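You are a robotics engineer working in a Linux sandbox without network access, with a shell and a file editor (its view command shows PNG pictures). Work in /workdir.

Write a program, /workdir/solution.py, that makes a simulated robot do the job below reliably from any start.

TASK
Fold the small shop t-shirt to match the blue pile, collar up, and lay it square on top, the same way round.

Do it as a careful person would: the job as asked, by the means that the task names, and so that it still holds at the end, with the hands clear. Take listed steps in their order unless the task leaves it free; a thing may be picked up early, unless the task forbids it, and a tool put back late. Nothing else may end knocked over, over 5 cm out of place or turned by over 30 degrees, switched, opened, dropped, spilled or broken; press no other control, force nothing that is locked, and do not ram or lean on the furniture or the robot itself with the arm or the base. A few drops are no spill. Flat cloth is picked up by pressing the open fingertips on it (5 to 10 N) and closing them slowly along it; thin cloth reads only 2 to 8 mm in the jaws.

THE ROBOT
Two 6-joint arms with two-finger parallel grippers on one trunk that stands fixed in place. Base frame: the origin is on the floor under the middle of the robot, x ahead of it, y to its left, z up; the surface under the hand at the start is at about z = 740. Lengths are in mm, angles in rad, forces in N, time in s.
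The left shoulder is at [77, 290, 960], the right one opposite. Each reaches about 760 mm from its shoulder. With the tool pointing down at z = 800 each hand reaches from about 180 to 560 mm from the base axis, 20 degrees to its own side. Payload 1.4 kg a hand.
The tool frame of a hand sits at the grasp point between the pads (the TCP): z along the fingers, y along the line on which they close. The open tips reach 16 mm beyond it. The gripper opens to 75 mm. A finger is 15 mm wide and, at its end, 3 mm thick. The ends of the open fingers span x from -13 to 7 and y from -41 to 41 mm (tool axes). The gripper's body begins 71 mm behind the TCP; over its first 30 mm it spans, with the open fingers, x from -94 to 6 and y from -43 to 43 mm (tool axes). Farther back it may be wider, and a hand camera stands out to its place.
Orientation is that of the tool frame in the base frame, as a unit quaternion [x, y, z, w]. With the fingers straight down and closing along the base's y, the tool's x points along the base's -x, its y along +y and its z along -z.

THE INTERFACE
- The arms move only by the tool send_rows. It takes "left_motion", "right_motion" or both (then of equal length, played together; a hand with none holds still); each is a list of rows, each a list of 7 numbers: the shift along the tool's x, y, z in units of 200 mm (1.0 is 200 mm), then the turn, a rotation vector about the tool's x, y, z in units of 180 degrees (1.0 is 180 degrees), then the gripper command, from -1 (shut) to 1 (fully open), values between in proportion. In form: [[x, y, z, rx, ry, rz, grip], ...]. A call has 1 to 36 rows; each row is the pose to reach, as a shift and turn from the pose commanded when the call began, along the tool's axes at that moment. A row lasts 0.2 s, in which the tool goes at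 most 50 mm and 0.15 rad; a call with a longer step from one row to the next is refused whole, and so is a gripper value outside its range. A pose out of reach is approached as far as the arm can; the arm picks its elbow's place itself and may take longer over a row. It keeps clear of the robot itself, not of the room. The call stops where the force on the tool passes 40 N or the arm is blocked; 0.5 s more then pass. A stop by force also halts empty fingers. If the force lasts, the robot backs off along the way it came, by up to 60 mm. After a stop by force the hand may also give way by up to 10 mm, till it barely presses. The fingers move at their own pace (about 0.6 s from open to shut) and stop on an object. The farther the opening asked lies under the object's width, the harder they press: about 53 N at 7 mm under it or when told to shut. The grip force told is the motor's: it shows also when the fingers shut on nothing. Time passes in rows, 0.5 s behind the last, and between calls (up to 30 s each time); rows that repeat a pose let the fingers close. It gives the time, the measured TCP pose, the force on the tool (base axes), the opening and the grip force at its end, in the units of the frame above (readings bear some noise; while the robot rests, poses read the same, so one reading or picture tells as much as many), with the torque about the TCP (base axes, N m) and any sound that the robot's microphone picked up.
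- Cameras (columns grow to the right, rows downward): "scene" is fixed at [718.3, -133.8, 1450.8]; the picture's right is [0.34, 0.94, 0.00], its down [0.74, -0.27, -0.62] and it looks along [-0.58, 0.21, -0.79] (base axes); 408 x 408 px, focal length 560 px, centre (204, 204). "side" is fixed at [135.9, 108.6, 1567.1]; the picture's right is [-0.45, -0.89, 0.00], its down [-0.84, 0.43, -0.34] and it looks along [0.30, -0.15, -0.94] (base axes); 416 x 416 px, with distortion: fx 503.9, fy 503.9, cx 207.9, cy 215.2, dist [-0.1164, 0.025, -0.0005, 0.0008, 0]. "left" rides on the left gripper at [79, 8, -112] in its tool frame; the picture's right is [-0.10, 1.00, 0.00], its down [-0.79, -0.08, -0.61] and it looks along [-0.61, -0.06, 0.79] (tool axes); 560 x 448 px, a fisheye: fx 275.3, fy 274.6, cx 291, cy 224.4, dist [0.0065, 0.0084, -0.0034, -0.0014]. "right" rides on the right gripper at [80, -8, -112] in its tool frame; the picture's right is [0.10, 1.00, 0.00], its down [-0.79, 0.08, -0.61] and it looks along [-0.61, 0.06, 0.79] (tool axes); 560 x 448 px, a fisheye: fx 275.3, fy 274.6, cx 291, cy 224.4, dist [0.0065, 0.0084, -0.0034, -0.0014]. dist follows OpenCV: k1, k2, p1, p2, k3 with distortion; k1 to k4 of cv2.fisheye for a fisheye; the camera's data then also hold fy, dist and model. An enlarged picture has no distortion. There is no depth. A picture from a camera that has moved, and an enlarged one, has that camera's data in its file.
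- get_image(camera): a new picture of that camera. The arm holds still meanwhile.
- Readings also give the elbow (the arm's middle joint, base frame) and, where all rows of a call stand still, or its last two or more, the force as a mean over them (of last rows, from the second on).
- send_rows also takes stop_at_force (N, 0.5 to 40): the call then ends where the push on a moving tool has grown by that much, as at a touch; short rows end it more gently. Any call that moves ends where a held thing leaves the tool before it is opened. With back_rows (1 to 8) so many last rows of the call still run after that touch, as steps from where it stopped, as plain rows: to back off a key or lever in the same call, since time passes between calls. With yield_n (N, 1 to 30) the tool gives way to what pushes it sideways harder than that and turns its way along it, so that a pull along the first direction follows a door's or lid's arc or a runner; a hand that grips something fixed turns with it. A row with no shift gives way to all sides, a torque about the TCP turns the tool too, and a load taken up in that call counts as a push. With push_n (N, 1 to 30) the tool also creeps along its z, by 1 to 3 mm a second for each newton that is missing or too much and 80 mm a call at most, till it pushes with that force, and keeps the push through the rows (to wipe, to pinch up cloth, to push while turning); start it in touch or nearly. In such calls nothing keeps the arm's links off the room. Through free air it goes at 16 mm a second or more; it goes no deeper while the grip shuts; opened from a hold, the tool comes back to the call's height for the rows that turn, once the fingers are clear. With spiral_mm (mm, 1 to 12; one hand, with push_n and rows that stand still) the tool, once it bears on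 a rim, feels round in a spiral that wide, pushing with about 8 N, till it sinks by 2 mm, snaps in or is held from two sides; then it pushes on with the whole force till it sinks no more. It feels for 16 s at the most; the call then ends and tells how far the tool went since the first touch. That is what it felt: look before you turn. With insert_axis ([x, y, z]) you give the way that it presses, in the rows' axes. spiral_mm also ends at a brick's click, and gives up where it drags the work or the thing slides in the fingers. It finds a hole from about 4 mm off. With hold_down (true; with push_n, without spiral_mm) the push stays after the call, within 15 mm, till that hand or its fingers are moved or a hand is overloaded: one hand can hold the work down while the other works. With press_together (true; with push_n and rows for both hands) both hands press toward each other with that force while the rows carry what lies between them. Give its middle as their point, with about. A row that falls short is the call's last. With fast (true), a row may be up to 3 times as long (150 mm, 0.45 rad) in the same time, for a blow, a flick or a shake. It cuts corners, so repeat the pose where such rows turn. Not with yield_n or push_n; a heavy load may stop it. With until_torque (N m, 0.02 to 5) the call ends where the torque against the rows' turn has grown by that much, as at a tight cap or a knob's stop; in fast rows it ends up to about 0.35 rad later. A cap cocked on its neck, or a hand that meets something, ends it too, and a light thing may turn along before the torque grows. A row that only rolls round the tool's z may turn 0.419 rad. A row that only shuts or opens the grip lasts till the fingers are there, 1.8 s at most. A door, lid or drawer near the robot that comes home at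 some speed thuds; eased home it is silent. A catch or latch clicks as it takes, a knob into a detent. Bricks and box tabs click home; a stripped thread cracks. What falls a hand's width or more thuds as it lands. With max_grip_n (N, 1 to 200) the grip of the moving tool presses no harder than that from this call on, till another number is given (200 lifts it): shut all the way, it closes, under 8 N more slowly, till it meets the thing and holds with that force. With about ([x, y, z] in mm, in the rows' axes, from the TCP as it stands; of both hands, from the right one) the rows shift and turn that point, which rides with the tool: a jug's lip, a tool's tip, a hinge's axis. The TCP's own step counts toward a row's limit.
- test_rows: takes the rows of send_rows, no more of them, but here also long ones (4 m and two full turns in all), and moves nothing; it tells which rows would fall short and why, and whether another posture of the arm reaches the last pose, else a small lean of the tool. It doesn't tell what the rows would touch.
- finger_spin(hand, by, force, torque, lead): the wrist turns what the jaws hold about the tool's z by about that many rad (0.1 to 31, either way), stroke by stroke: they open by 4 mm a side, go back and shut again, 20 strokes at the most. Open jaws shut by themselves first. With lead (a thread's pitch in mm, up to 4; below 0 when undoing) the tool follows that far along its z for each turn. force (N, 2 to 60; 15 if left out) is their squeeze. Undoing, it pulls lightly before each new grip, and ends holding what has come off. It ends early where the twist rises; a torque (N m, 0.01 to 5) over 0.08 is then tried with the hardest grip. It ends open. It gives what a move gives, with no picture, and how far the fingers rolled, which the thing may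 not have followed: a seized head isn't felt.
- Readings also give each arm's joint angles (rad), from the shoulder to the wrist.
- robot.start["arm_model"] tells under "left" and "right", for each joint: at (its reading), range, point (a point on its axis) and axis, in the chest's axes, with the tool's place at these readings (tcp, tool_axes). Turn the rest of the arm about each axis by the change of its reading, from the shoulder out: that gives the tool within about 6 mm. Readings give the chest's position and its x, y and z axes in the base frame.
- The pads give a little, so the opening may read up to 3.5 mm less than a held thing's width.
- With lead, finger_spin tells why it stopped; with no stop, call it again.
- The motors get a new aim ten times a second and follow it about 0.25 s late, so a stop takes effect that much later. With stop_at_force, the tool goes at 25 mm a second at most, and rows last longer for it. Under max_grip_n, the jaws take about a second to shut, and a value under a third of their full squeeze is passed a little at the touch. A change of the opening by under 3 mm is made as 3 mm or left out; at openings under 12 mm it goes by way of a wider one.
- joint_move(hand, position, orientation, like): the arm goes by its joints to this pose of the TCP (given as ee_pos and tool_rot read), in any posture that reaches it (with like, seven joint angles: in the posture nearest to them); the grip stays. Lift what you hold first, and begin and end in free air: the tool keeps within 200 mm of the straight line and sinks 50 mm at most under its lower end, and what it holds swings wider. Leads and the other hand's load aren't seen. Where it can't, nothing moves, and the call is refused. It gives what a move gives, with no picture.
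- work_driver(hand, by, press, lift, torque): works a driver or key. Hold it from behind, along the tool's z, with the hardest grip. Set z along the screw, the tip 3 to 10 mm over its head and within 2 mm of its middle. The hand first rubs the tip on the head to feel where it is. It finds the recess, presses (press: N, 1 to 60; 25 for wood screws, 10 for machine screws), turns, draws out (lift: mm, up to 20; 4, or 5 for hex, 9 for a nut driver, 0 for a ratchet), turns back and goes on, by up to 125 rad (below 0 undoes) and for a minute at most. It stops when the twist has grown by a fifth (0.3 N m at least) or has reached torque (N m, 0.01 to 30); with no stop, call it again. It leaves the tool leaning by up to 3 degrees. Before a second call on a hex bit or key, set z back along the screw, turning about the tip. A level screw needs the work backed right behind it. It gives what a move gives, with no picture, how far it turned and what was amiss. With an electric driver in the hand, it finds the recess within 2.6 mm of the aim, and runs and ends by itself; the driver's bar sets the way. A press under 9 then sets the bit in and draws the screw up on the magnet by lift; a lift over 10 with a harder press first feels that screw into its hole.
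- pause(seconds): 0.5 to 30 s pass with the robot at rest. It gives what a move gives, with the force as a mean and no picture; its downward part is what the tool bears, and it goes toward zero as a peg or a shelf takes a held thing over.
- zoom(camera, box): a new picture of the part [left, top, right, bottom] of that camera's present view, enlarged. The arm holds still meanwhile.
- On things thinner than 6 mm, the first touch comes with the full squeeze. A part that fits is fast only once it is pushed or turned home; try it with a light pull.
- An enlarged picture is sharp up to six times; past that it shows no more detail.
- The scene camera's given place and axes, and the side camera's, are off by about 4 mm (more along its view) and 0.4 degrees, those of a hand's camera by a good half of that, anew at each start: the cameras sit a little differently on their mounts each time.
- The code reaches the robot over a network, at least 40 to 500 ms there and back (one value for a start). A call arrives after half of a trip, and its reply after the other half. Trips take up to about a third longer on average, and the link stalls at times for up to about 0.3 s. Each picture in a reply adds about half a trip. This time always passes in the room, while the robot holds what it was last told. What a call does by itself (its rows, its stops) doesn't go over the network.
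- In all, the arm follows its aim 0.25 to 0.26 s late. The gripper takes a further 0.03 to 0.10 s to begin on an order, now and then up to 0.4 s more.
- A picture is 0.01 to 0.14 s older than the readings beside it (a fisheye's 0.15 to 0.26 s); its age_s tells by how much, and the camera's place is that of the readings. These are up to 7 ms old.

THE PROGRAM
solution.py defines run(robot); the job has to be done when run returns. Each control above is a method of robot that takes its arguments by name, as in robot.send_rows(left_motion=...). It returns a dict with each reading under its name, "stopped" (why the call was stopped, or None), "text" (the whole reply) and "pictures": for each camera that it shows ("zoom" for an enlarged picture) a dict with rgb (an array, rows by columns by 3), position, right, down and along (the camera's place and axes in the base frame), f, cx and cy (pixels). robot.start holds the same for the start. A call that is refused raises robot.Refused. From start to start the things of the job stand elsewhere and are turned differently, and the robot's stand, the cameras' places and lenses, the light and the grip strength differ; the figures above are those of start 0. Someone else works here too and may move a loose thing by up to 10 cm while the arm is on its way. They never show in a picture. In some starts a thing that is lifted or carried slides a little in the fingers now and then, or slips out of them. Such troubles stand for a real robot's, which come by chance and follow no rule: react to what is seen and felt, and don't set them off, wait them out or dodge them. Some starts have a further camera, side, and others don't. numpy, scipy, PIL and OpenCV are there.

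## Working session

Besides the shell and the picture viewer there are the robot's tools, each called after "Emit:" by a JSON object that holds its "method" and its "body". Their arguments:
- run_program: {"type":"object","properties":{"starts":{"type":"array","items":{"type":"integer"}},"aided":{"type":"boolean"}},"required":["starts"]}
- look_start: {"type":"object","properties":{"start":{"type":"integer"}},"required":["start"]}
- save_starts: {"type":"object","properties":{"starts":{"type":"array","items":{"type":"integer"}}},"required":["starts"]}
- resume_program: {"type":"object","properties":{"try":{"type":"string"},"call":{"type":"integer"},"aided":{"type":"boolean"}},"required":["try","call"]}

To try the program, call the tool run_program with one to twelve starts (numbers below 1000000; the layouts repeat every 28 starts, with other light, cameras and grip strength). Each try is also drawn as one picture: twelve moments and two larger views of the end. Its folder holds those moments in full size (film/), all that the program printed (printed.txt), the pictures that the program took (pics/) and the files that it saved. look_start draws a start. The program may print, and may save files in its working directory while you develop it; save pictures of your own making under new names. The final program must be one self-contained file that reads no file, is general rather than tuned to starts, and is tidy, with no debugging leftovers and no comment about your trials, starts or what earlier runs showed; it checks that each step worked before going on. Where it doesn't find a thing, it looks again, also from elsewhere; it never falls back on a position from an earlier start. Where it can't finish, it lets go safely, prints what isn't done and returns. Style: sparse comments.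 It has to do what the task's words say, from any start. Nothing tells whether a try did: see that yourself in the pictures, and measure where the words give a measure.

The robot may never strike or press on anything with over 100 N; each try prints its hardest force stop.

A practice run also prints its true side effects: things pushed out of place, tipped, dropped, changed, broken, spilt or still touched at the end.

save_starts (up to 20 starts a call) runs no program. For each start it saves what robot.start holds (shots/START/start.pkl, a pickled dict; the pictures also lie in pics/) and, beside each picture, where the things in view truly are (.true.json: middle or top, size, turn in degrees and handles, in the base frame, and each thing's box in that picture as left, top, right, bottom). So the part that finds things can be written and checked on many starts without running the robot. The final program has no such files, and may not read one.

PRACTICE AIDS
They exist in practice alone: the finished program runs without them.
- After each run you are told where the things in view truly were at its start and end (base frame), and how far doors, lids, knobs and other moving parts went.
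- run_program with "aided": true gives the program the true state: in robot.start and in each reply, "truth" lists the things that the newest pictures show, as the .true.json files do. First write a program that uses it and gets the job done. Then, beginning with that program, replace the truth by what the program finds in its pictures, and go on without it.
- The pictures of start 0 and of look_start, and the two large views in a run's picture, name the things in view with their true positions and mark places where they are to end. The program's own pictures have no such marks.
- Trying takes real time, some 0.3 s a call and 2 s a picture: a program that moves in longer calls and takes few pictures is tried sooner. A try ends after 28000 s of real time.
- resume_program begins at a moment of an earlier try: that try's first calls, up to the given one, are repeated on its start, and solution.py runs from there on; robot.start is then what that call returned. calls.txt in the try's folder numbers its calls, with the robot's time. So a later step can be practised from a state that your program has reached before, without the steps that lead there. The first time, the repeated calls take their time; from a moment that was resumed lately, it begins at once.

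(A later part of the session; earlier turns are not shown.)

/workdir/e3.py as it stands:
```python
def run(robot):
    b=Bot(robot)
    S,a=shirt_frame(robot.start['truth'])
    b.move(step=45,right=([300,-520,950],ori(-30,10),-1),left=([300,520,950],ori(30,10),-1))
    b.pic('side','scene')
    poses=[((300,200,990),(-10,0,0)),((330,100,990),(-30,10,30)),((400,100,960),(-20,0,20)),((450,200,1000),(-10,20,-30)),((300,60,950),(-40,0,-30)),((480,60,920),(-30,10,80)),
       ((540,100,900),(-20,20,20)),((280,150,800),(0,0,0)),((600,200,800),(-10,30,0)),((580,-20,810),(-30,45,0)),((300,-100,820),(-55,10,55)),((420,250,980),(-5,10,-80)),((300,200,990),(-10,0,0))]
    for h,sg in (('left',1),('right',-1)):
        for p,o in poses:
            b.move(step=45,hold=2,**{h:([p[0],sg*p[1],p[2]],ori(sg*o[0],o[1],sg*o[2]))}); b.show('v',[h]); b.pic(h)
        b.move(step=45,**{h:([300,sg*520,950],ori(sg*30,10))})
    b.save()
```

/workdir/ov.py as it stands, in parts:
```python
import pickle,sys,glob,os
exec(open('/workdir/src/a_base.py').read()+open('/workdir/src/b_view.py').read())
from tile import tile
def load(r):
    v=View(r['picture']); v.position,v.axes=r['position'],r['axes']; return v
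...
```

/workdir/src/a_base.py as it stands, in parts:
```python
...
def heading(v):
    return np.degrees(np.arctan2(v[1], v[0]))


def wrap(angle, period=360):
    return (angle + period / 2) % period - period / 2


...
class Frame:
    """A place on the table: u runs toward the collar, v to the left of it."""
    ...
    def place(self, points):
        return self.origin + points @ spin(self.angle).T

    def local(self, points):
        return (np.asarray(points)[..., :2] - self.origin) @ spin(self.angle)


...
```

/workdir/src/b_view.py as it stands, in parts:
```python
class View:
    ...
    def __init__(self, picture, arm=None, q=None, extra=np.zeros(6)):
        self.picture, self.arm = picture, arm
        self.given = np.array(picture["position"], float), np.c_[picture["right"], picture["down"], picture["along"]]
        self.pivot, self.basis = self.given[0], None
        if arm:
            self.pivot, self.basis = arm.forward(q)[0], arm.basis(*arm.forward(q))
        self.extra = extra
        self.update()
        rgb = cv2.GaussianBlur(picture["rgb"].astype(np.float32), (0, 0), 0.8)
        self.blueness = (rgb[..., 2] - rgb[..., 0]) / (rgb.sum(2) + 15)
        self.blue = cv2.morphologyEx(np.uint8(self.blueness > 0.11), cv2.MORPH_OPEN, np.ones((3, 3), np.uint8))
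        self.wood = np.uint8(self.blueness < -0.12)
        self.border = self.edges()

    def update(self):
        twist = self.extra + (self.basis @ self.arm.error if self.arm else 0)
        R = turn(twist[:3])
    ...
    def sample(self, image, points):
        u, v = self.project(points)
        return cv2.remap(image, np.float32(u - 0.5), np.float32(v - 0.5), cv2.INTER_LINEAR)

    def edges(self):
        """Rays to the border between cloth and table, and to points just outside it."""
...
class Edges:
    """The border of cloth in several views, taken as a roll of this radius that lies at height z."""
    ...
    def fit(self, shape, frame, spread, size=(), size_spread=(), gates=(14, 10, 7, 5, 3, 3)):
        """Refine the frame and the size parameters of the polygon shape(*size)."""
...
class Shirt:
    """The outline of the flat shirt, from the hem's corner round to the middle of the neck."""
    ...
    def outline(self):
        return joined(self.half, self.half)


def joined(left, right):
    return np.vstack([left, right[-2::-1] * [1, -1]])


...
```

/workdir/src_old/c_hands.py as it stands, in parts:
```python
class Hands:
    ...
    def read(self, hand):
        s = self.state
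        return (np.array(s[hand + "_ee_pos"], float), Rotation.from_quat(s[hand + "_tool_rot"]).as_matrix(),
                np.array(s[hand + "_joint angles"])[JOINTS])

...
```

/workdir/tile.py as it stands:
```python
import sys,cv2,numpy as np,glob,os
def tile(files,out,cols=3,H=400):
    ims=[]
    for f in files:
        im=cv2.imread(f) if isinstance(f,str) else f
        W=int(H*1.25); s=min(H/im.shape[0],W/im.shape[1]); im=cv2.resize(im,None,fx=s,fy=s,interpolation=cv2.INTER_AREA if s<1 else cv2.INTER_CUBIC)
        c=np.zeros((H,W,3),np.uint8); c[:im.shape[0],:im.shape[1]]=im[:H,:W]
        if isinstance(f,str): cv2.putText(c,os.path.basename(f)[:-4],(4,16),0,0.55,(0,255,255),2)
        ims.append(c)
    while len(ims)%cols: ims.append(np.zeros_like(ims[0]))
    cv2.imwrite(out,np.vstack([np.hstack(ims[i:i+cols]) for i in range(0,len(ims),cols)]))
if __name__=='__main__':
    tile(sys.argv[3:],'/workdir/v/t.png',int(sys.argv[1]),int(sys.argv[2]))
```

View /workdir/v/t.png

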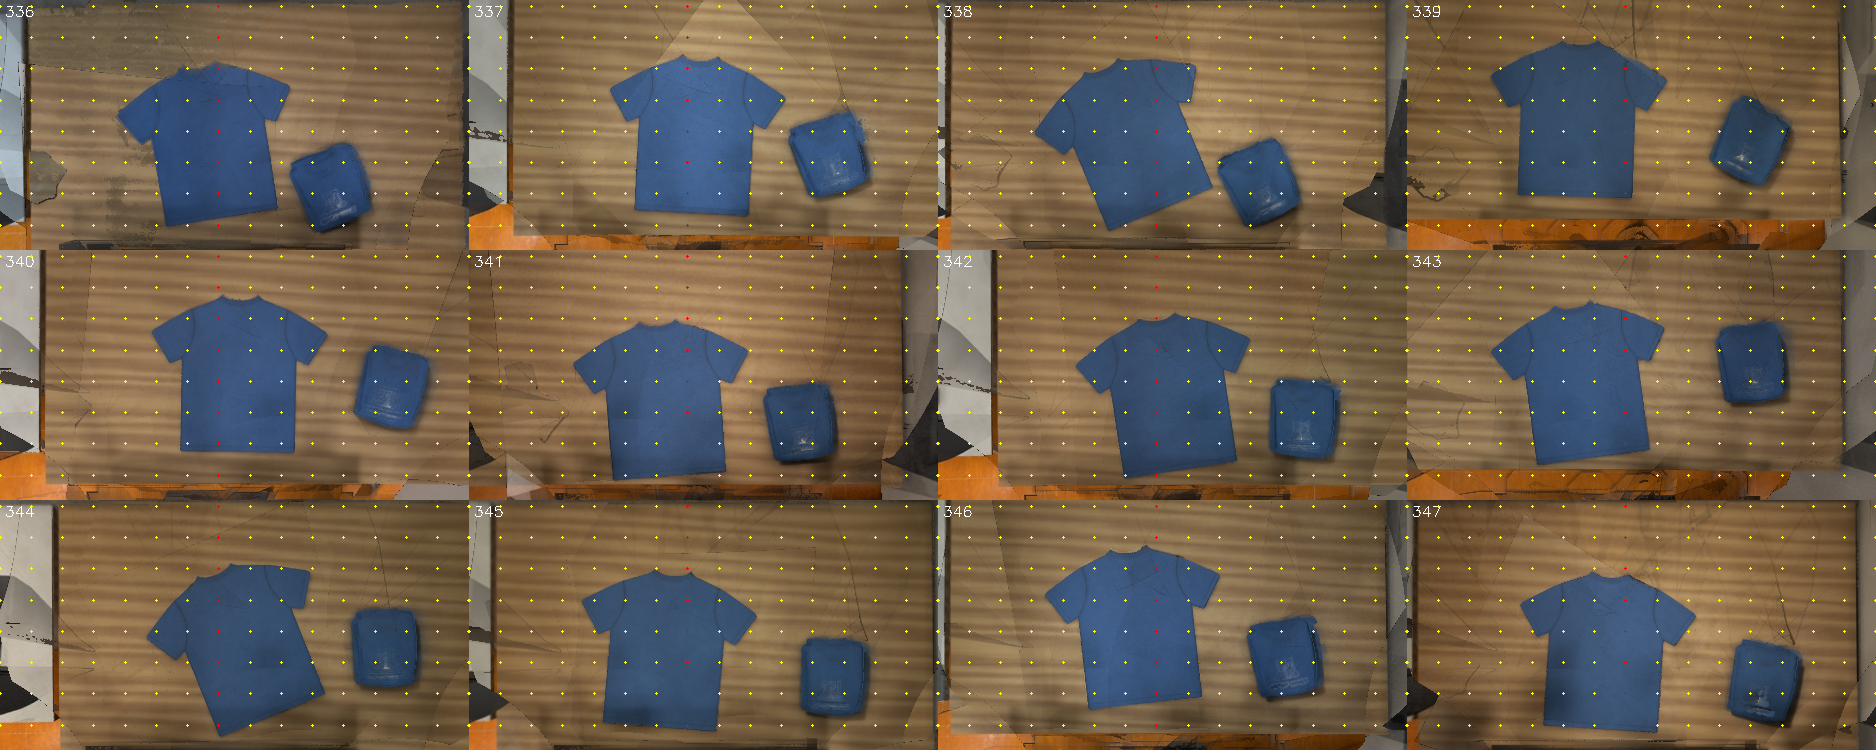

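View /workdir/v/a.png

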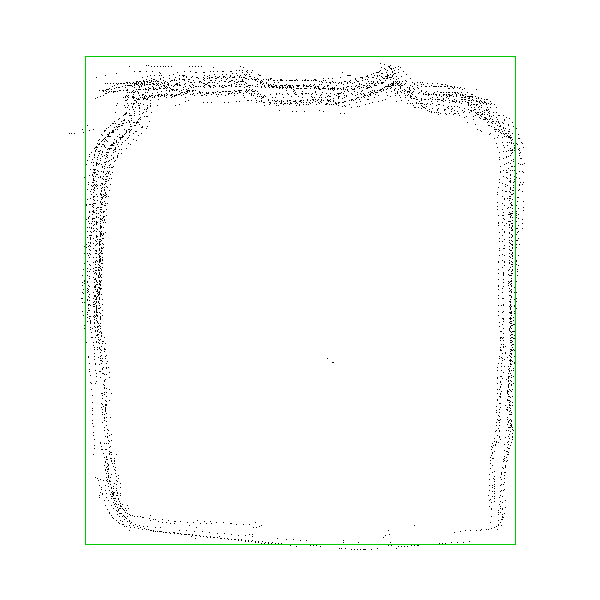

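```bash
cd /workdir; python3 - <<'E'
s=open('src/b_view.py').read()
s=s.replace("        self.border = self.edges()\n","""        self.border = self.edges()
        red = rgb[..., 0] / (np.median(rgb[..., 0][self.blue > 0]) + 1 if self.blue.any() else 255)
        self.pale = np.uint8((red > 2) & (self.wood == 0))
""")
s=s.replace('''def joined(left, right):''','''def print_place(views, frame, z):
    """Where the print lies on a folded shirt, in its frame; None if there is none to be seen."""
    grid = np.dstack(np.meshgrid(np.arange(-92, 93, 4.0), np.arange(-92, 93, 4.0)))
    points = np.dstack([frame.place(grid), np.full(grid.shape[:2], z)])
    pale, blue = (sum(v.sample(np.float32(getattr(v, kind)), points) for v in views) for kind in ("pale", "blue"))
    marked = pale > 0.4 * np.maximum(pale + blue, 1)
    return grid[marked].mean(0) if marked.sum() > 15 else None


def joined(left, right):''')
open('src/b_view.py','w').write(s)
E
cat > tp.py <<'E'
import pickle,glob,sys
from ov import *
np.set_printoptions(precision=1,suppress=True,linewidth=200)
ims=[]
for d in sorted(glob.glob('runs/032_*')):
    D=pickle.load(open(d+'/data.pkl','rb')); V={}
    for r in D['views']: V.setdefault(r['tag'],[]).append(load(r))
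    t=[x for x in D['truth']+D['truth0'] if 'folded' in x['name'] and x['centre'][2]>765][0]; T=Frame(t['centre'],t['yaw']+90)
    P=Frame(*D['P']); s=f"{d[-3:]}"
    for tags,ls in ((['pile-90','pile110','pile180'],0.2),(['pile110','pile180'],0.2),(['pile-90','pile110'],0.2),(['p1','p2'],-2)):
        vs=sum((V[k] for k in tags),[]); pp=print_place(vs,P,779)
        F=Frame(P.origin,P.angle+90*round(heading(-pp)/90)) if pp is not None else P
        E=Edges(vs,766,6,ls)
        F,sz=E.fit(rectangle,F,30,(226,204),(3,3))
        s+=f" | {T.local(F(7,0))} {wrap(F.angle-T.angle):.1f} {np.round(sz)} p{None if pp is None else np.round(print_place(vs,F,779))}"
    print(s)
E
python3 tp.py
```

```text
336 | [ 5.  -3.8] -0.2 [225. 203.] p[-57.   6.] | [ 3.5 -3.6] -0.1 [225. 203.] p[-56.   4.] | [ 7.  -3.3] -1.1 [225. 204.] p[-58.   2.] | [10.6  0.4] -2.5 [229. 204.] p[-64.   1.]
337 | [-4.9 -5. ] -3.7 [226. 204.] p[-66.   1.] | [-4.2 -5.8] -3.8 [226. 204.] p[-65.   3.] | [-4.1 -3.7] -4.0 [226. 204.] p[-60.   3.] | [2.1 6.7] -2.3 [226. 204.] p[-44.  -7.]
338 | [4.3 0.5] -3.0 [225. 204.] p[-60.  -0.] | [4.8 0.7] -3.2 [226. 204.] p[-55.   0.] | [5.4 0.2] -3.3 [226. 204.] p[-57.  -2.] | [10.   2.8] -3.5 [227. 204.] p[-66.  -1.]
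339 | [-1.6 -4. ] -1.3 [226. 204.] p[-60.  10.] | [-4.6 -2.7] -3.1 [226. 204.] p[-62.   3.] | [-0.6 -3.5] -1.9 [226. 204.] p[-59.  15.] | [2.5 0. ] -1.4 [225. 204.] p[-66.   5.]
340 | [ 2.7 -0.1] -3.5 [226. 205.] p[-61.   0.] | [ 3.4 -1.5] -3.1 [226. 205.] p[-61.   3.] | [ 3.  -0.1] -4.3 [226. 205.] p[-62.  -1.] | [4.7 9.5] -1.8 [226. 205.] p[-55.  -0.]
341 | [-0.8 -2.5] -2.1 [225. 204.] p[-58.   3.] | [-3.4 -2.4] -2.2 [226. 204.] p[-57.   5.] | [-0.1 -0.6] -2.5 [225. 204.] p[-54.   1.] | [4.1 2.2] -3.3 [227. 204.] p[-64.   5.]
342 | [-1.7 -3.4] -2.0 [226. 204.] p[-60.   5.] | [-1.2 -3.6] 0.2 [226. 204.] p[-61.   7.] | [-1.5 -3.7] -2.6 [226. 204.] p[-57.   5.] | [5.  5.6] -1.3 [227. 205.] p[-67.  -8.]
343 | [-5.6 -4.2] -2.6 [226. 204.] p[-61.   3.] | [-4.5 -5.7] -3.1 [226. 203.] p[-59.   0.] | [-5.4 -3.5] -2.8 [226. 204.] p[-58.   3.] | [-2.7  0.3] -2.5 [226. 205.] p[-59.   7.]
344 | [-2.1  1.6] -1.5 [226. 205.] p[-62.   4.] | [-2.4  1.7] -0.5 [226. 204.] p[-59.   4.] | [-1.3  0.3] -2.6 [226. 205.] p[-61.   5.] | [ 4.9 16.4] 2.1 [226. 204.] p[-30.  -8.]
345 | [-1.7  1.5] -1.0 [225. 204.] p[-61.   6.] | [-4.5  1.4] -1.1 [226. 203.] p[-58.   6.] | [-1.1  3.1] -1.4 [225. 204.] p[-63.   4.] | [1.7 8.1] -1.4 [226. 205.] p[-67.  -9.]
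346 | [ 3.7 -2.6] -1.6 [226. 203.] p[-59.   6.] | [ 2.9 -3.6] -1.6 [225. 203.] p[-60.   6.] | [ 4.5 -0.9] -2.1 [226. 204.] p[-55.   2.] | [8.4 6. ] -0.9 [227. 205.] p[-66.  -1.]
347 | [ 0.7 -2.6] -1.7 [225. 204.] p[-63.   3.] | [-0.5 -2.9] -1.2 [226. 204.] p[-61.   6.] | [ 1.1 -2.2] -2.1 [226. 204.] p[-67.   1.] | [4.9 3.4] -1.0 [227. 205.] pNone
```

```bash
cd /workdir; cat > tl.py <<'E'
import json,glob,pickle
from ov import *
np.set_printoptions(precision=0,suppress=True,linewidth=200)
L=pickle.load(open('layouts.pkl','rb'))
base={1:np.array([60,300]),-1:np.array([60,-300])}
for s in range(28):
    sh=[t for t in json.load(open(f'shots/{s}/pics/000_scene.true.json'))['things'] if 'small' in t['name']][0]
    oc=np.array(sh['own_corners']); hem=oc[:2,:2].mean(0); A=heading(np.array(sh['neck'][:2])-hem)
    def ds(S): return np.array([np.linalg.norm(S(u,k*v)[:2]-base[k]) for k in (-1,1) for u,v in ((345,248),(350,-25))])
    out=Shirt(None).outline(); out=np.vstack([out[i]+(np.roll(out,-1,0)[i]-out[i])*t for i in range(len(out)) for t in np.arange(0,1,.1)])
    def clear(S):
        if s not in L: return 99
        P=Frame(L[s]['pile'],L[s]['P']); return np.linalg.norm(np.maximum(np.abs(P.local(S.place(out)))-[122,112],0),axis=1).min()
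    S0=Frame(hem,A); best=min(((max(ds(S).max(),600)+.15*np.hypot(dx,dy),dx,dy) for dx in (0,-10,-20) for dy in range(-150,151,10) for S in [Frame(hem+[dx,dy],A)] if clear(S)>=min(20,clear(S0))))
    print(s,hem,round(A),ds(S0),round(clear(S0)),'->',best[1:],ds(Frame(hem+best[1:],A)))
E
python3 tl.py
```

```text
0 [228.  -8.] 9 [555. 630. 471. 588.] 43 -> (-20, -20) [532. 602. 452. 581.]
1 [246. -10.] -3 [518. 613. 549. 640.] 56 -> (-20, 20) [499. 606. 526. 612.]
2 [252. -12.] 22 [634. 673. 418. 562.] 27 -> (-20, -10) [612. 651. 398. 547.]
3 [295. 164.] -2 [607. 755. 596. 609.] 215 -> (-20, -150) [555. 653. 570. 650.]
4 [276. -58.] -1 [556. 623. 577. 686.] 99 -> (-20, 60) [538. 633. 548. 636.]
5 [202.  59.] 5 [524. 639. 468. 548.] 94 -> (-20, -40) [495. 598. 446. 549.]
6 [222. -74.] 8 [540. 588. 474. 619.] 94 -> (-20, 10) [521. 576. 452. 597.]
7 [262. 108.] 8 [615. 727. 520. 578.] 154 -> (-20, -130) [564. 632. 491. 611.]
8 [ 238. -172.] 22 [592. 569. 422. 629.] 86 -> (-20, 30) [574. 567. 395. 596.]
9 [202.  90.] -5 [479. 626. 508. 556.] 99 -> (-20, -20) [455. 598. 488. 549.]
10 [272.  36.] 6 [596. 686. 528. 616.] 144 -> (-20, -70) [565. 630. 510. 630.]
11 [194.  82.] -4 [474. 618. 495. 550.] 148 -> (-20, -10) [452. 596. 475. 538.]
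12 [246.  62.] 1 [547. 664. 529. 596.] 153 -> (-20, -60) [517. 613. 511. 607.]
13 [244. -68.] 9 [565. 611. 489. 631.] 99 -> (-20, 20) [547. 605. 467. 603.]
14 [237.  42.] -4 [508. 629. 540. 608.] 107 -> (-20, -20) [486. 601. 522. 602.]
15 [221. 146.] -5 [512. 675. 530. 549.] 166 -> (-20, -100) [468. 598. 508. 577.]
16 [281.  61.] 10 [628. 717. 523. 606.] 123 -> (-20, -110) [587. 637. 501. 634.]
17 [228.  42.] 0 [519. 633. 514. 591.] 153 -> (-20, -30) [495. 600. 496. 589.]
18 [200. 129.] -3 [496. 655. 502. 534.] 200 -> (-20, -60) [461. 601. 479. 544.]
19 [288.  63.] 4 [607. 708. 555. 625.] 168 -> (-20, -80) [573. 648. 536. 642.]
20 [220. -53.] 16 [571. 613. 422. 575.] 99 -> (-10, -10) [560. 599. 413. 572.]
21 [277.  25.] 21 [663. 714. 460. 581.] 70 -> (-20, -50) [629. 666. 434. 579.]
22 [ 246. -124.] 24 [610. 602. 404. 599.] 47 -> (-10, 0) [600. 594. 394. 590.]
23 [ 223. -136.] 10 [546. 561. 479. 650.] 75 -> (-20, 60) [527. 574. 446. 598.]
24 [242.  23.] 7 [567. 655. 494. 592.] 112 -> (-20, -60) [538. 605. 477. 604.]
25 [247.  -7.] 12 [590. 654. 472. 593.] 99 -> (-20, -60) [560. 603. 455. 605.]
26 [238. -98.] 12 [567. 595. 472. 632.] 174 -> (-20, 30) [549. 594. 448. 599.]
27 [296.  74.] 6 [626. 726. 556. 624.] 99 -> (-20, -100) [587. 654. 535. 648.]
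```

```bash
cd /workdir; grep -n -i -B1 -A12 "slide\|drag\|shift" e3.py | sed -n 1,70p; for d in runs/00[56]*; do echo $d; head -c 300 $d/printed.txt; done
```

```text
runs/005_start1
[{'name': 'small shop t-shirt', 'centre': [505.0, -23.0, 742.0], 'corners': [[236.0, -192.0, 742.0], [617.0, -304.0, 743.0], [646.0, 244.0, 743.0], [255.0, 172.0, 743.0]], 'top_z': 747.0, 'own_corners': [[236.0, -192.0, 742.0], [255.0, 172.0, 743.0], [646.0, 244.0, 743.0], [617.0, -304.0, 743.0]], 'runs/006_start1
above t=2.1/1 left p=[395.8  78.1 789.7] err=[-4.1  6.   4.7] rerr=[0.8 0.2 1.7] F=[-2.9  3.2  0.2] w=75.0 gf=0.1 stop=
above t=2.1/1 right p=[ 466.1 -148.3  789.2] err=[-2.4  3.4  4.2] rerr=[ 0.7 -0.5 -0.8] F=[-5.4 -1.6  0.4] w=75.0 gf=0.1 stop=
   !! stopped in row 9 (left hand): the force on the 
```

```bash
cd /workdir && ls && ls src src_old && wc -l src/*.py && cat src/a_base.py
```

```text
base.txt
beam.py
build.py
cal1.pkl
cal1.py
cal2.py
cam.py
dry.py
e1.py
e2.py
e3.py
kin.py
layouts.pkl
lib0.py
mont.py
o1.py
ov.py
pics
runs
shots
solution.py
src
src_old
src_v1
start0
stiff.py
survey.py
t1.py
tcal.py
tile.py
tl.py
tp.py
tp2.py
tpl.py
v
src:
a_base.py
b_view.py
c_hands.py
dbg.py
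e10.py
e11.py
e12.py
e13.py
e14.py
e15.py
e16.py
e17.py
e18.py
e4.py
e5.py
e6.py
e7.py
e8.py
e9.py
x_common.py

src_old:
a_base.py
b_view.py
c_hands.py
dbg.py
e4.py
e5.py
e6.py
e7.py
e8.py
e9.py
x_common.py
  153 src/a_base.py
  259 src/b_view.py
  115 src/c_hands.py
   35 src/dbg.py
   17 src/e10.py
   12 src/e11.py
   16 src/e12.py
   23 src/e13.py
   26 src/e14.py
   29 src/e15.py
   26 src/e16.py
   32 src/e17.py
   23 src/e18.py
   40 src/e4.py
   15 src/e5.py
   14 src/e6.py
   27 src/e7.py
   34 src/e8.py
   39 src/e9.py
   83 src/x_common.py
 1018 total
"""Fold a t-shirt that lies face down and lay it square on the pile of folded ones."""
import cv2
import numpy as np
from scipy.spatial.transform import Rotation

HANDS = ("left", "right")
SIDE = {"left": 1, "right": -1}
TABLE = 740.0
CLOTH = TABLE + 2
UP = np.array([0.0, 0.0, 1.0])
TIP = np.array([-2.0, 0.0, 16.0])
JOINTS = [0, 1, 3, 4, 5, 6]
STRAIGHTEST_ELBOW = 0.7


class Failed(Exception):
    pass


def turn(vector):
    return cv2.Rodrigues(np.asarray(vector, float))[0]


def turn_between(a, b):
    return Rotation.from_matrix(b @ a.T).as_rotvec()


def skew(v):
    return np.array([[0, -v[2], v[1]], [v[2], 0, -v[0]], [-v[1], v[0], 0]])


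def unit(v):
    return np.asarray(v, float) / (np.linalg.norm(v) + 1e-12)


def heading(v):
    return np.degrees(np.arctan2(v[1], v[0]))


def wrap(angle, period=360):
    return (angle + period / 2) % period - period / 2


def spin(angle):
    c, s = np.cos(np.radians(angle)), np.sin(np.radians(angle))
    return np.array([[c, -s], [s, c]])


def toward(angle):
    return np.append(spin(angle)[:, 0], 0)


def at_height(p, z):
    return np.array([p[0], p[1], z], float)


def attitude(yaw, tilt=0.0, roll=0.0):
    """Fingers down, tilted toward the heading yaw; unrolled, they close across that heading."""
    return Rotation.from_euler("ZYZ", [yaw, -tilt, roll], degrees=True).as_matrix() @ np.diag([-1.0, 1, -1])


class Frame:
    """A place on the table: u runs toward the collar, v to the left of it."""

    def __init__(self, origin, angle):
        self.origin, self.angle = np.array(origin[:2], float), float(angle)

    def __call__(self, u, v, z=CLOTH):
        return at_height(self.origin + spin(self.angle) @ [u, v], z)

    def place(self, points):
        return self.origin + points @ spin(self.angle).T

    def local(self, points):
        return (np.asarray(points)[..., :2] - self.origin) @ spin(self.angle)


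class Arm:
    """Kinematics, and a linear model of how the true hand differs from the one that is read."""

    # joint offsets, tool mount, sag of the pitch joints, base mount
    PRIOR = np.array([0.008, 0.012, 0.025, 0.05, 0.035, 0.05] + [0.03] * 3 + [3] * 3 + [0.02] * 3 + [0.005] * 3 + [5] * 3)

    def __init__(self, name, start):
        model = start["arm_model"][name]
        chest, axes = np.array(start["chest position"]), np.array(start["chest axes"]).T
        self.at = np.array(model["at"])[JOINTS]
        self.low, self.high = np.array(model["range"])[JOINTS].T + [[0.06], [-0.06]]
        self.low[2] = STRAIGHTEST_ELBOW
        self.points = chest + np.array(model["point"])[JOINTS] @ axes.T
        self.axes = np.array([unit(axes @ model["axis"][j]) for j in JOINTS])
        self.tcp = chest + axes @ model["tcp"]
        self.tool = Rotation.from_matrix(axes @ np.array(model["tool_axes"]).T).as_matrix()
        self.base = self.points[0][:2]
        self.error = np.zeros(len(self.PRIOR))

    def forward(self, q):
        """The TCP and its attitude as read, their Jacobian, and a point on each joint's axis."""
        R, t, points, axes = np.eye(3), np.zeros(3), [], []
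        for point, axis, angle in zip(self.points, self.axes, q - self.at):
            points.append(R @ point + t)
            axes.append(R @ axis)
            step = turn(axis * angle)
            t, R = t + R @ (point - step @ point), R @ step
        P, points, axes = R @ self.tcp + t, np.array(points), np.array(axes)
        return P, R @ self.tool, np.vstack([axes.T, np.cross(axes, P - points).T]), points

    def basis(self, P, R, J, points):
        """The turn and shift at the TCP that each error term causes."""
        outward = unit(at_height(points[3] - points[0], 0))
        masses = [(points[2], 0.8), (points[3], 0.7), ((P + points[4]) / 2, 1.0)]
        load = [sum(m * (p - points[k + 1]) @ outward for p, m in masses[k:]) / 1000 for k in range(3)]
        tool, mount = np.zeros((6, 6)), np.eye(6)
        tool[:3, :3] = tool[3:, 3:] = R
        mount[3:, :3] = -skew(P - points[0])
        return np.hstack([J, tool, J[:, 1:4] * load, mount])

    def tip(self, q):
        """The true place and attitude of the fingertips, and their Jacobian."""
        P, R, J, points = self.forward(q)
        twist = self.basis(P, R, J, points) @ self.error
        R = turn(twist[:3]) @ R
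        return P + twist[3:] + R @ TIP, R, np.vstack([J[:3], J[3:] - skew(R @ TIP) @ J[:3]])

    def solve(self, tip, R, q=None):
        """Joint angles that bring the fingertips to tip, in the attitude R or the nearest to it."""
        if q is None:
            q = np.array([np.radians(self.bearing(tip)) * self.axes[0][2], 0.6, 1.7, 0.6, np.pi / 2, 0])
        weight = np.array([15.0] * 3 + [1] * 3)
        for _ in range(40):
            p, r, J = self.tip(q)
            miss, J = np.r_[turn_between(r, R), tip - p] * weight, J * weight[:, None]
            for _ in range(3):
                step = np.linalg.solve(J.T @ J + 10 * np.eye(6), J.T @ miss)
                blocked = (q <= self.low) & (step < 0) | (q >= self.high) & (step > 0)
                if not blocked.any():
                    break
                J[:, blocked] = 0
            q = np.clip(q + step * 0.4 / max(0.4, np.abs(step).max()), self.low, self.high)
            if np.abs(step).max() < 2e-3:
                break
        return q

    def strain(self, tip, R):
        """How far a pose lies out of reach, in degrees plus millimetres."""
        p, r, _ = self.tip(self.solve(tip, R))
        return np.linalg.norm(p - tip) + np.degrees(np.linalg.norm(turn_between(r, R)))

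    def bearing(self, p):
        return heading(p[:2] - self.base)

    def distance(self, p):
        return np.linalg.norm(p[:2] - self.base)
```

```bash
cd /workdir && cat src/b_view.py
```

```text
class View:
    """A picture, its camera's pose, and which of its pixels show cloth or table."""

    def __init__(self, picture, arm=None, q=None, extra=np.zeros(6)):
        self.picture, self.arm = picture, arm
        self.given = np.array(picture["position"], float), np.c_[picture["right"], picture["down"], picture["along"]]
        self.pivot, self.basis = self.given[0], None
        if arm:
            self.pivot, self.basis = arm.forward(q)[0], arm.basis(*arm.forward(q))
        self.extra = extra
        self.update()
        rgb = cv2.GaussianBlur(picture["rgb"].astype(np.float32), (0, 0), 0.8)
        self.blueness = (rgb[..., 2] - rgb[..., 0]) / (rgb.sum(2) + 15)
        self.blue = cv2.morphologyEx(np.uint8(self.blueness > 0.11), cv2.MORPH_OPEN, np.ones((3, 3), np.uint8))
        self.wood = np.uint8(self.blueness < -0.12)
        self.border = self.edges()
        red = rgb[..., 0] / (np.median(rgb[..., 0][self.blue > 0]) + 1 if self.blue.any() else 255)
        self.pale = np.uint8((red > 2) & (self.wood == 0))

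    def update(self):
        twist = self.extra + (self.basis @ self.arm.error if self.arm else 0)
        R = turn(twist[:3])
        self.position, self.axes = self.pivot + twist[3:] + R @ (self.given[0] - self.pivot), R @ self.given[1]

    def project(self, points):
        c = self.picture
        x, y, z = np.moveaxis((np.asarray(points, float) - self.position) @ self.axes, -1, 0)
        k = c.get("dist")
        if c.get("model") == "fisheye":
            r = np.hypot(x, y) + 1e-9
            t = np.arctan2(r, z)
            gain = t * np.polyval([*k[3::-1], 1], t * t) / r
            a, b, seen = x * gain, y * gain, t < 1.05
        else:
            a, b = x / np.maximum(z, 1e-3), y / np.maximum(z, 1e-3)
            r2 = a * a + b * b
            seen = (z > 0) & (r2 < 1.2)
            if k is not None:
                gain = np.polyval([k[4], k[1], k[0], 1], r2)
                a, b = (a * gain + 2 * k[2] * a * b + k[3] * (r2 + 2 * a * a),
                        b * gain + 2 * k[3] * a * b + k[2] * (r2 + 2 * b * b))
        return np.where(seen, c["cx"] + c["f"] * a, -99), np.where(seen, c["cy"] + c.get("fy", c["f"]) * b, -99)

    def rays(self, pixels):
        c = self.picture
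        p = (pixels - [c["cx"], c["cy"]]) / [c["f"], c.get("fy", c["f"])]
        k = c.get("dist")
        if c.get("model") == "fisheye":
            t = r = np.linalg.norm(p, axis=1) + 1e-9
            for _ in range(5):
                t = r / np.polyval([*k[3::-1], 1], t * t)
            return np.c_[p * (np.sin(t) / r)[:, None], np.cos(t)]
        if k is not None and len(p):
            p = cv2.undistortPoints(p[:, None], np.eye(3), np.array(k, float))[:, 0]
        d = np.c_[p, np.ones(len(p))]
        return d / np.linalg.norm(d, axis=1)[:, None]

    def on_plane(self, rays, z):
        d = rays @ self.axes.T
        return self.position + d * ((z - self.position[2]) / np.minimum(d[:, 2], -0.05))[:, None]

    def sample(self, image, points):
        u, v = self.project(points)
        return cv2.remap(image, np.float32(u - 0.5), np.float32(v - 0.5), cv2.INTER_LINEAR)

    def edges(self):
        """Rays to the border between cloth and table, and to points just outside it."""
        s, kernel = self.blueness, np.ones((7, 7), np.uint8)
        near = (cv2.dilate(self.blue, kernel) & cv2.dilate(self.wood, kernel)).astype(bool)
        slope = np.dstack(np.gradient(cv2.GaussianBlur(s, (0, 0), 1.5))[::-1])
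        pixels, outward = [], []
        for dx, dy in ((1, 0), (0, 1)):
            a, b = s[:-1, :-1], s[dy:s.shape[0] - 1 + dy, dx:s.shape[1] - 1 + dx]
            y, x = np.nonzero((a * b < 0) & near[:-1, :-1])
            pixels.append(np.c_[x, y] + 0.5 + np.outer(a[y, x] / (a[y, x] - b[y, x]), [dx, dy]))
            outward.append(-slope[y, x])
        pixels, outward = np.vstack(pixels)[::2], np.vstack(outward)[::2]
        outward /= np.linalg.norm(outward, axis=1)[:, None] + 1e-9
        return self.rays(pixels), self.rays(pixels + outward[:, ::-1] * [1, -1])

    def ground_edges(self, z):
        """Border points on the plane z, their outward normals, the slope of the sight along these, and a pixel's size."""
        rays, along = self.border
        points = self.on_plane(rays, z)
        tangent = (self.on_plane(along, z) - points)[:, :2]
        normals = tangent[:, ::-1] * [1, -1] / (np.linalg.norm(tangent, axis=1)[:, None] + 1e-9)
        sight = points - self.position
        slope = -(sight[:, :2] * normals).sum(1) / sight[:, 2]
        return points, normals, slope, np.linalg.norm(sight, axis=1) / self.picture["f"] * np.hypot(1, slope)


class Map:
    """The plane z from above, as the votes of several views: above 0 cloth, below 0 table."""

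    LOW, HIGH = np.array([60.0, -900.0]), np.array([960.0, 900.0])

    def __init__(self, views, z, cell, ignore=None):
        self.cell = cell
        x, y = np.meshgrid(*[np.arange(a, b, cell) for a, b in zip(self.LOW, self.HIGH)], indexing="ij")
        self.points = np.dstack([x, y, np.full(x.shape, z)])
        self.votes, total = np.zeros(x.shape), np.zeros(x.shape)
        for view in views:
            sight = self.points - view.position
            weight = sight[..., 2] ** 2 / (sight ** 2).sum(2) ** 2 * view.picture["f"] ** 2
            vote = view.sample(np.float32(view.blue) - view.wood, self.points)
            self.votes += weight * vote
            total += weight * np.abs(vote)
        self.votes /= total + 1e-3
        if ignore is not None:
            self.votes[self.inside(ignore)] = 0

    def inside(self, polygon):
        return filled((polygon - self.LOW) / self.cell, self.votes.shape) > 0

    def search(self, polygon, angles):
        """The frame in which the polygon matches the cloth best, and how well, from -1 to 1."""
        middle = (polygon.min(0) + polygon.max(0)) / 2
        half = int((np.linalg.norm(polygon - middle, axis=1).max() + 40) / self.cell)
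        best = None, -1
        for angle in angles:
            shape = filled((polygon - middle) @ spin(angle).T / self.cell + half, (2 * half + 1,) * 2)
            kernel = np.float32(2 * shape) - cv2.dilate(shape, np.ones((int(40 / self.cell) * 2 + 1,) * 2, np.uint8))
            score = cv2.filter2D(self.votes, -1, kernel / np.abs(kernel).sum(), borderType=cv2.BORDER_CONSTANT)
            i = np.unravel_index(score.argmax(), score.shape)
            if score[i] > best[1]:
                best = Frame(Frame(self.points[i], angle)(*-middle), angle), score[i]
        return best


class Edges:
    """The border of cloth in several views, taken as a roll of this radius that lies at height z."""

    def __init__(self, views, z=CLOTH, radius=0.0, least_slope=-2.5):
        points, normals, slope, blur = (np.concatenate(part) for part in zip(*(v.ground_edges(z + radius) for v in views)))
        keep = (slope > least_slope) & (slope < 2.5) & (blur < 8)
        self.points = (points[:, :2] - normals * (radius * (np.hypot(1, slope) - 1))[:, None])[keep]
        self.normals, self.blur = normals[keep], np.hypot(blur, radius * slope)[keep]

    def fit(self, shape, frame, spread, size=(), size_spread=(), gates=(14, 10, 7, 5, 3, 3)):
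        """Refine the frame and the size parameters of the polygon shape(*size)."""
        def polygon(x):
            return Frame(x[:2], x[2]).place(shape(*x[3:]))
        start, prior = np.r_[frame.origin, frame.angle, size], np.r_[spread, spread, spread / 2, size_spread]
        x = start
        for gate in gates:
            k, t, distance, facing = nearest_sides(self.points, self.normals, polygon(x))
            scale = np.hypot(gate, self.blur)
            weight = (distance < 4 * scale) / (1 + (distance / scale) ** 2) / (5 * scale) ** 2
            misses = np.array([((self.points - p[k] - t[:, None] * (np.roll(p, -1, 0) - p)[k]) * facing).sum(1)
                               for p in map(polygon, np.vstack([x, x + 0.1 * np.eye(len(x))]))])
            J = (misses[1:] - misses[0]) / 0.1
            x = x - np.linalg.solve(J * weight @ J.T + np.diag(prior ** -2.0), J * weight @ misses[0] + (x - start) / prior ** 2)
        return Frame(x[:2], x[2]), x[3:]

    def reach(self, frame, span, near, far):
        """How far along u the border that faces that way lies, between near and far, for v within span."""
        u, v = frame.local(self.points).T
        keep = (self.normals @ spin(frame.angle)[:, 0] > 0.5) & (u > near) & (u < far) & (v > min(span)) & (v < max(span))
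        if keep.sum() < 5:
            return None
        order = np.argsort(u[keep])
        weight = np.cumsum(self.blur[keep][order] ** -2.0)
        return u[keep][order][np.searchsorted(weight, weight[-1] / 2)]


class Shirt:
    """The outline of the flat shirt, from the hem's corner round to the middle of the neck."""

    TYPICAL = np.array([(0, 182), (294, 183), (279, 219), (383, 283), (452, 168), (490, 70), (503, 56), (490, 35), (485, 0)], float)

    def __init__(self, frame):
        self.frame, self.half = frame, self.TYPICAL.copy()

    def outline(self):
        return joined(self.half, self.half)


def print_place(views, frame, z):
    """Where the print lies on a folded shirt, in its frame; None if there is none to be seen."""
    grid = np.dstack(np.meshgrid(np.arange(-92, 93, 4.0), np.arange(-92, 93, 4.0)))
    points = np.dstack([frame.place(grid), np.full(grid.shape[:2], z)])
    pale, blue = (sum(v.sample(np.float32(getattr(v, kind)), points) for v in views) for kind in ("pale", "blue"))
    marked = pale > 0.4 * np.maximum(pale + blue, 1)
    return grid[marked].mean(0) if marked.sum() > 15 else None


def joined(left, right):
    return np.vstack([left, right[-2::-1] * [1, -1]])


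def rectangle(length, width):
    return np.array([(-1, 1), (1, 1), (1, -1), (-1, -1)]) * [length / 2, width / 2]


def filled(polygon, shape):
    return cv2.fillPoly(np.zeros(shape, np.uint8), [np.int32(polygon[:, ::-1].round())], 1)


def nearest_sides(points, normals, polygon):
    """For each point the nearest side that faces its way: index, fraction along, distance, normal."""
    sides = np.roll(polygon, -1, 0) - polygon
    facing = sides[:, ::-1] * [-1, 1] / np.linalg.norm(sides, axis=1)[:, None]
    offset = points[:, None] - polygon
    t = np.clip((offset * sides).sum(2) / (sides ** 2).sum(1), 0, 1)
    distance = np.linalg.norm(offset - t[..., None] * sides, axis=2) + 1e3 * (normals @ facing.T < 0.6)
    k = distance.argmin(1)
    rows = np.arange(len(k))
    return k, t[rows, k], distance[rows, k], facing[k]


def calibrate(shirt, views, arms):
    """Fit the shirt's place and shape and the errors of arms and cameras to the outlines seen."""
    n, m = len(shirt.half), len(Arm.PRIOR)
    first_view = 5 + 2 * n + 2 * m
    free = np.full((n, 2), 4.0)
    free[0, 0] = free[-1, 1] = 0.01
    prior = np.r_[500, 500, 1, 0.05, 0.05, free.ravel(), Arm.PRIOR, Arm.PRIOR,
                  np.concatenate([[0.005] * 3 + [1.5] * 3 if v.arm else [0.005] * 3 + [3] * 3 for v in views])]
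    x, guess = np.zeros(len(prior)), shirt.frame
    vertex = np.r_[np.arange(n), np.arange(n - 2, -1, -1)]
    mirror = np.c_[np.ones(2 * n - 1), np.where(np.arange(2 * n - 1) < n, 1, -1)]
    slots = {arm: slice(5 + 2 * n + i * m, 5 + 2 * n + (i + 1) * m) for i, arm in enumerate(arms.values())}
    for gate in (40, 30, 20, 12, 8, 5, 3, 2, 2, 2, None):
        shirt.frame = Frame(guess.origin + x[:2], guess.angle + np.degrees(x[2]))
        shirt.half = Shirt.TYPICAL * (1 + x[3:5]) + x[5:5 + 2 * n].reshape(n, 2)
        for arm, slot in slots.items():
            arm.error = x[slot].copy()
        for i, view in enumerate(views):
            view.extra = x[first_view + 6 * i:first_view + 6 * i + 6].copy()
            view.update()
        if gate is None:
            return shirt
        H, g = np.diag(prior ** -2.0), -x / prior ** 2
        polygon, R = shirt.outline(), spin(shirt.frame.angle)
        for i, view in enumerate(views):
            points, normals, _, blur = view.ground_edges(CLOTH)
            local = shirt.frame.local(points)
            k, t, distance, facing = nearest_sides(local, normals @ R, polygon)
            miss = ((local - polygon[k]) * facing).sum(1)
            J = np.zeros((len(k), len(x)))
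            normal = facing @ R.T
            J[:, :2], J[:, 2] = -normal, local[:, 1] * facing[:, 0] - local[:, 0] * facing[:, 1]
            for end, share in ((k, 1 - t), ((k + 1) % len(polygon), t)):
                pull = -facing * mirror[end] * share[:, None]
                J[:, 3:5] += pull * Shirt.TYPICAL[vertex[end]]
                for axis in (0, 1):
                    J[np.arange(len(k)), 5 + 2 * vertex[end] + axis] += pull[:, axis]
            sight = points - view.position
            push = np.c_[normal, -(sight[:, :2] * normal).sum(1) / sight[:, 2]]
            twist = np.c_[np.cross(points - view.pivot, push), push]
            J[:, first_view + 6 * i:first_view + 6 * i + 6] = twist
            if view.arm:
                J[:, slots[view.arm]] = twist @ view.basis
            scale = np.hypot(gate, blur)
            weight = (distance < 4 * scale) / (1 + (distance / scale) ** 2) / (5 * scale) ** 2
            H, g = H + J.T @ (J * weight[:, None]), g - J.T @ (weight * miss)
        x = x + np.linalg.solve(H, g)
```

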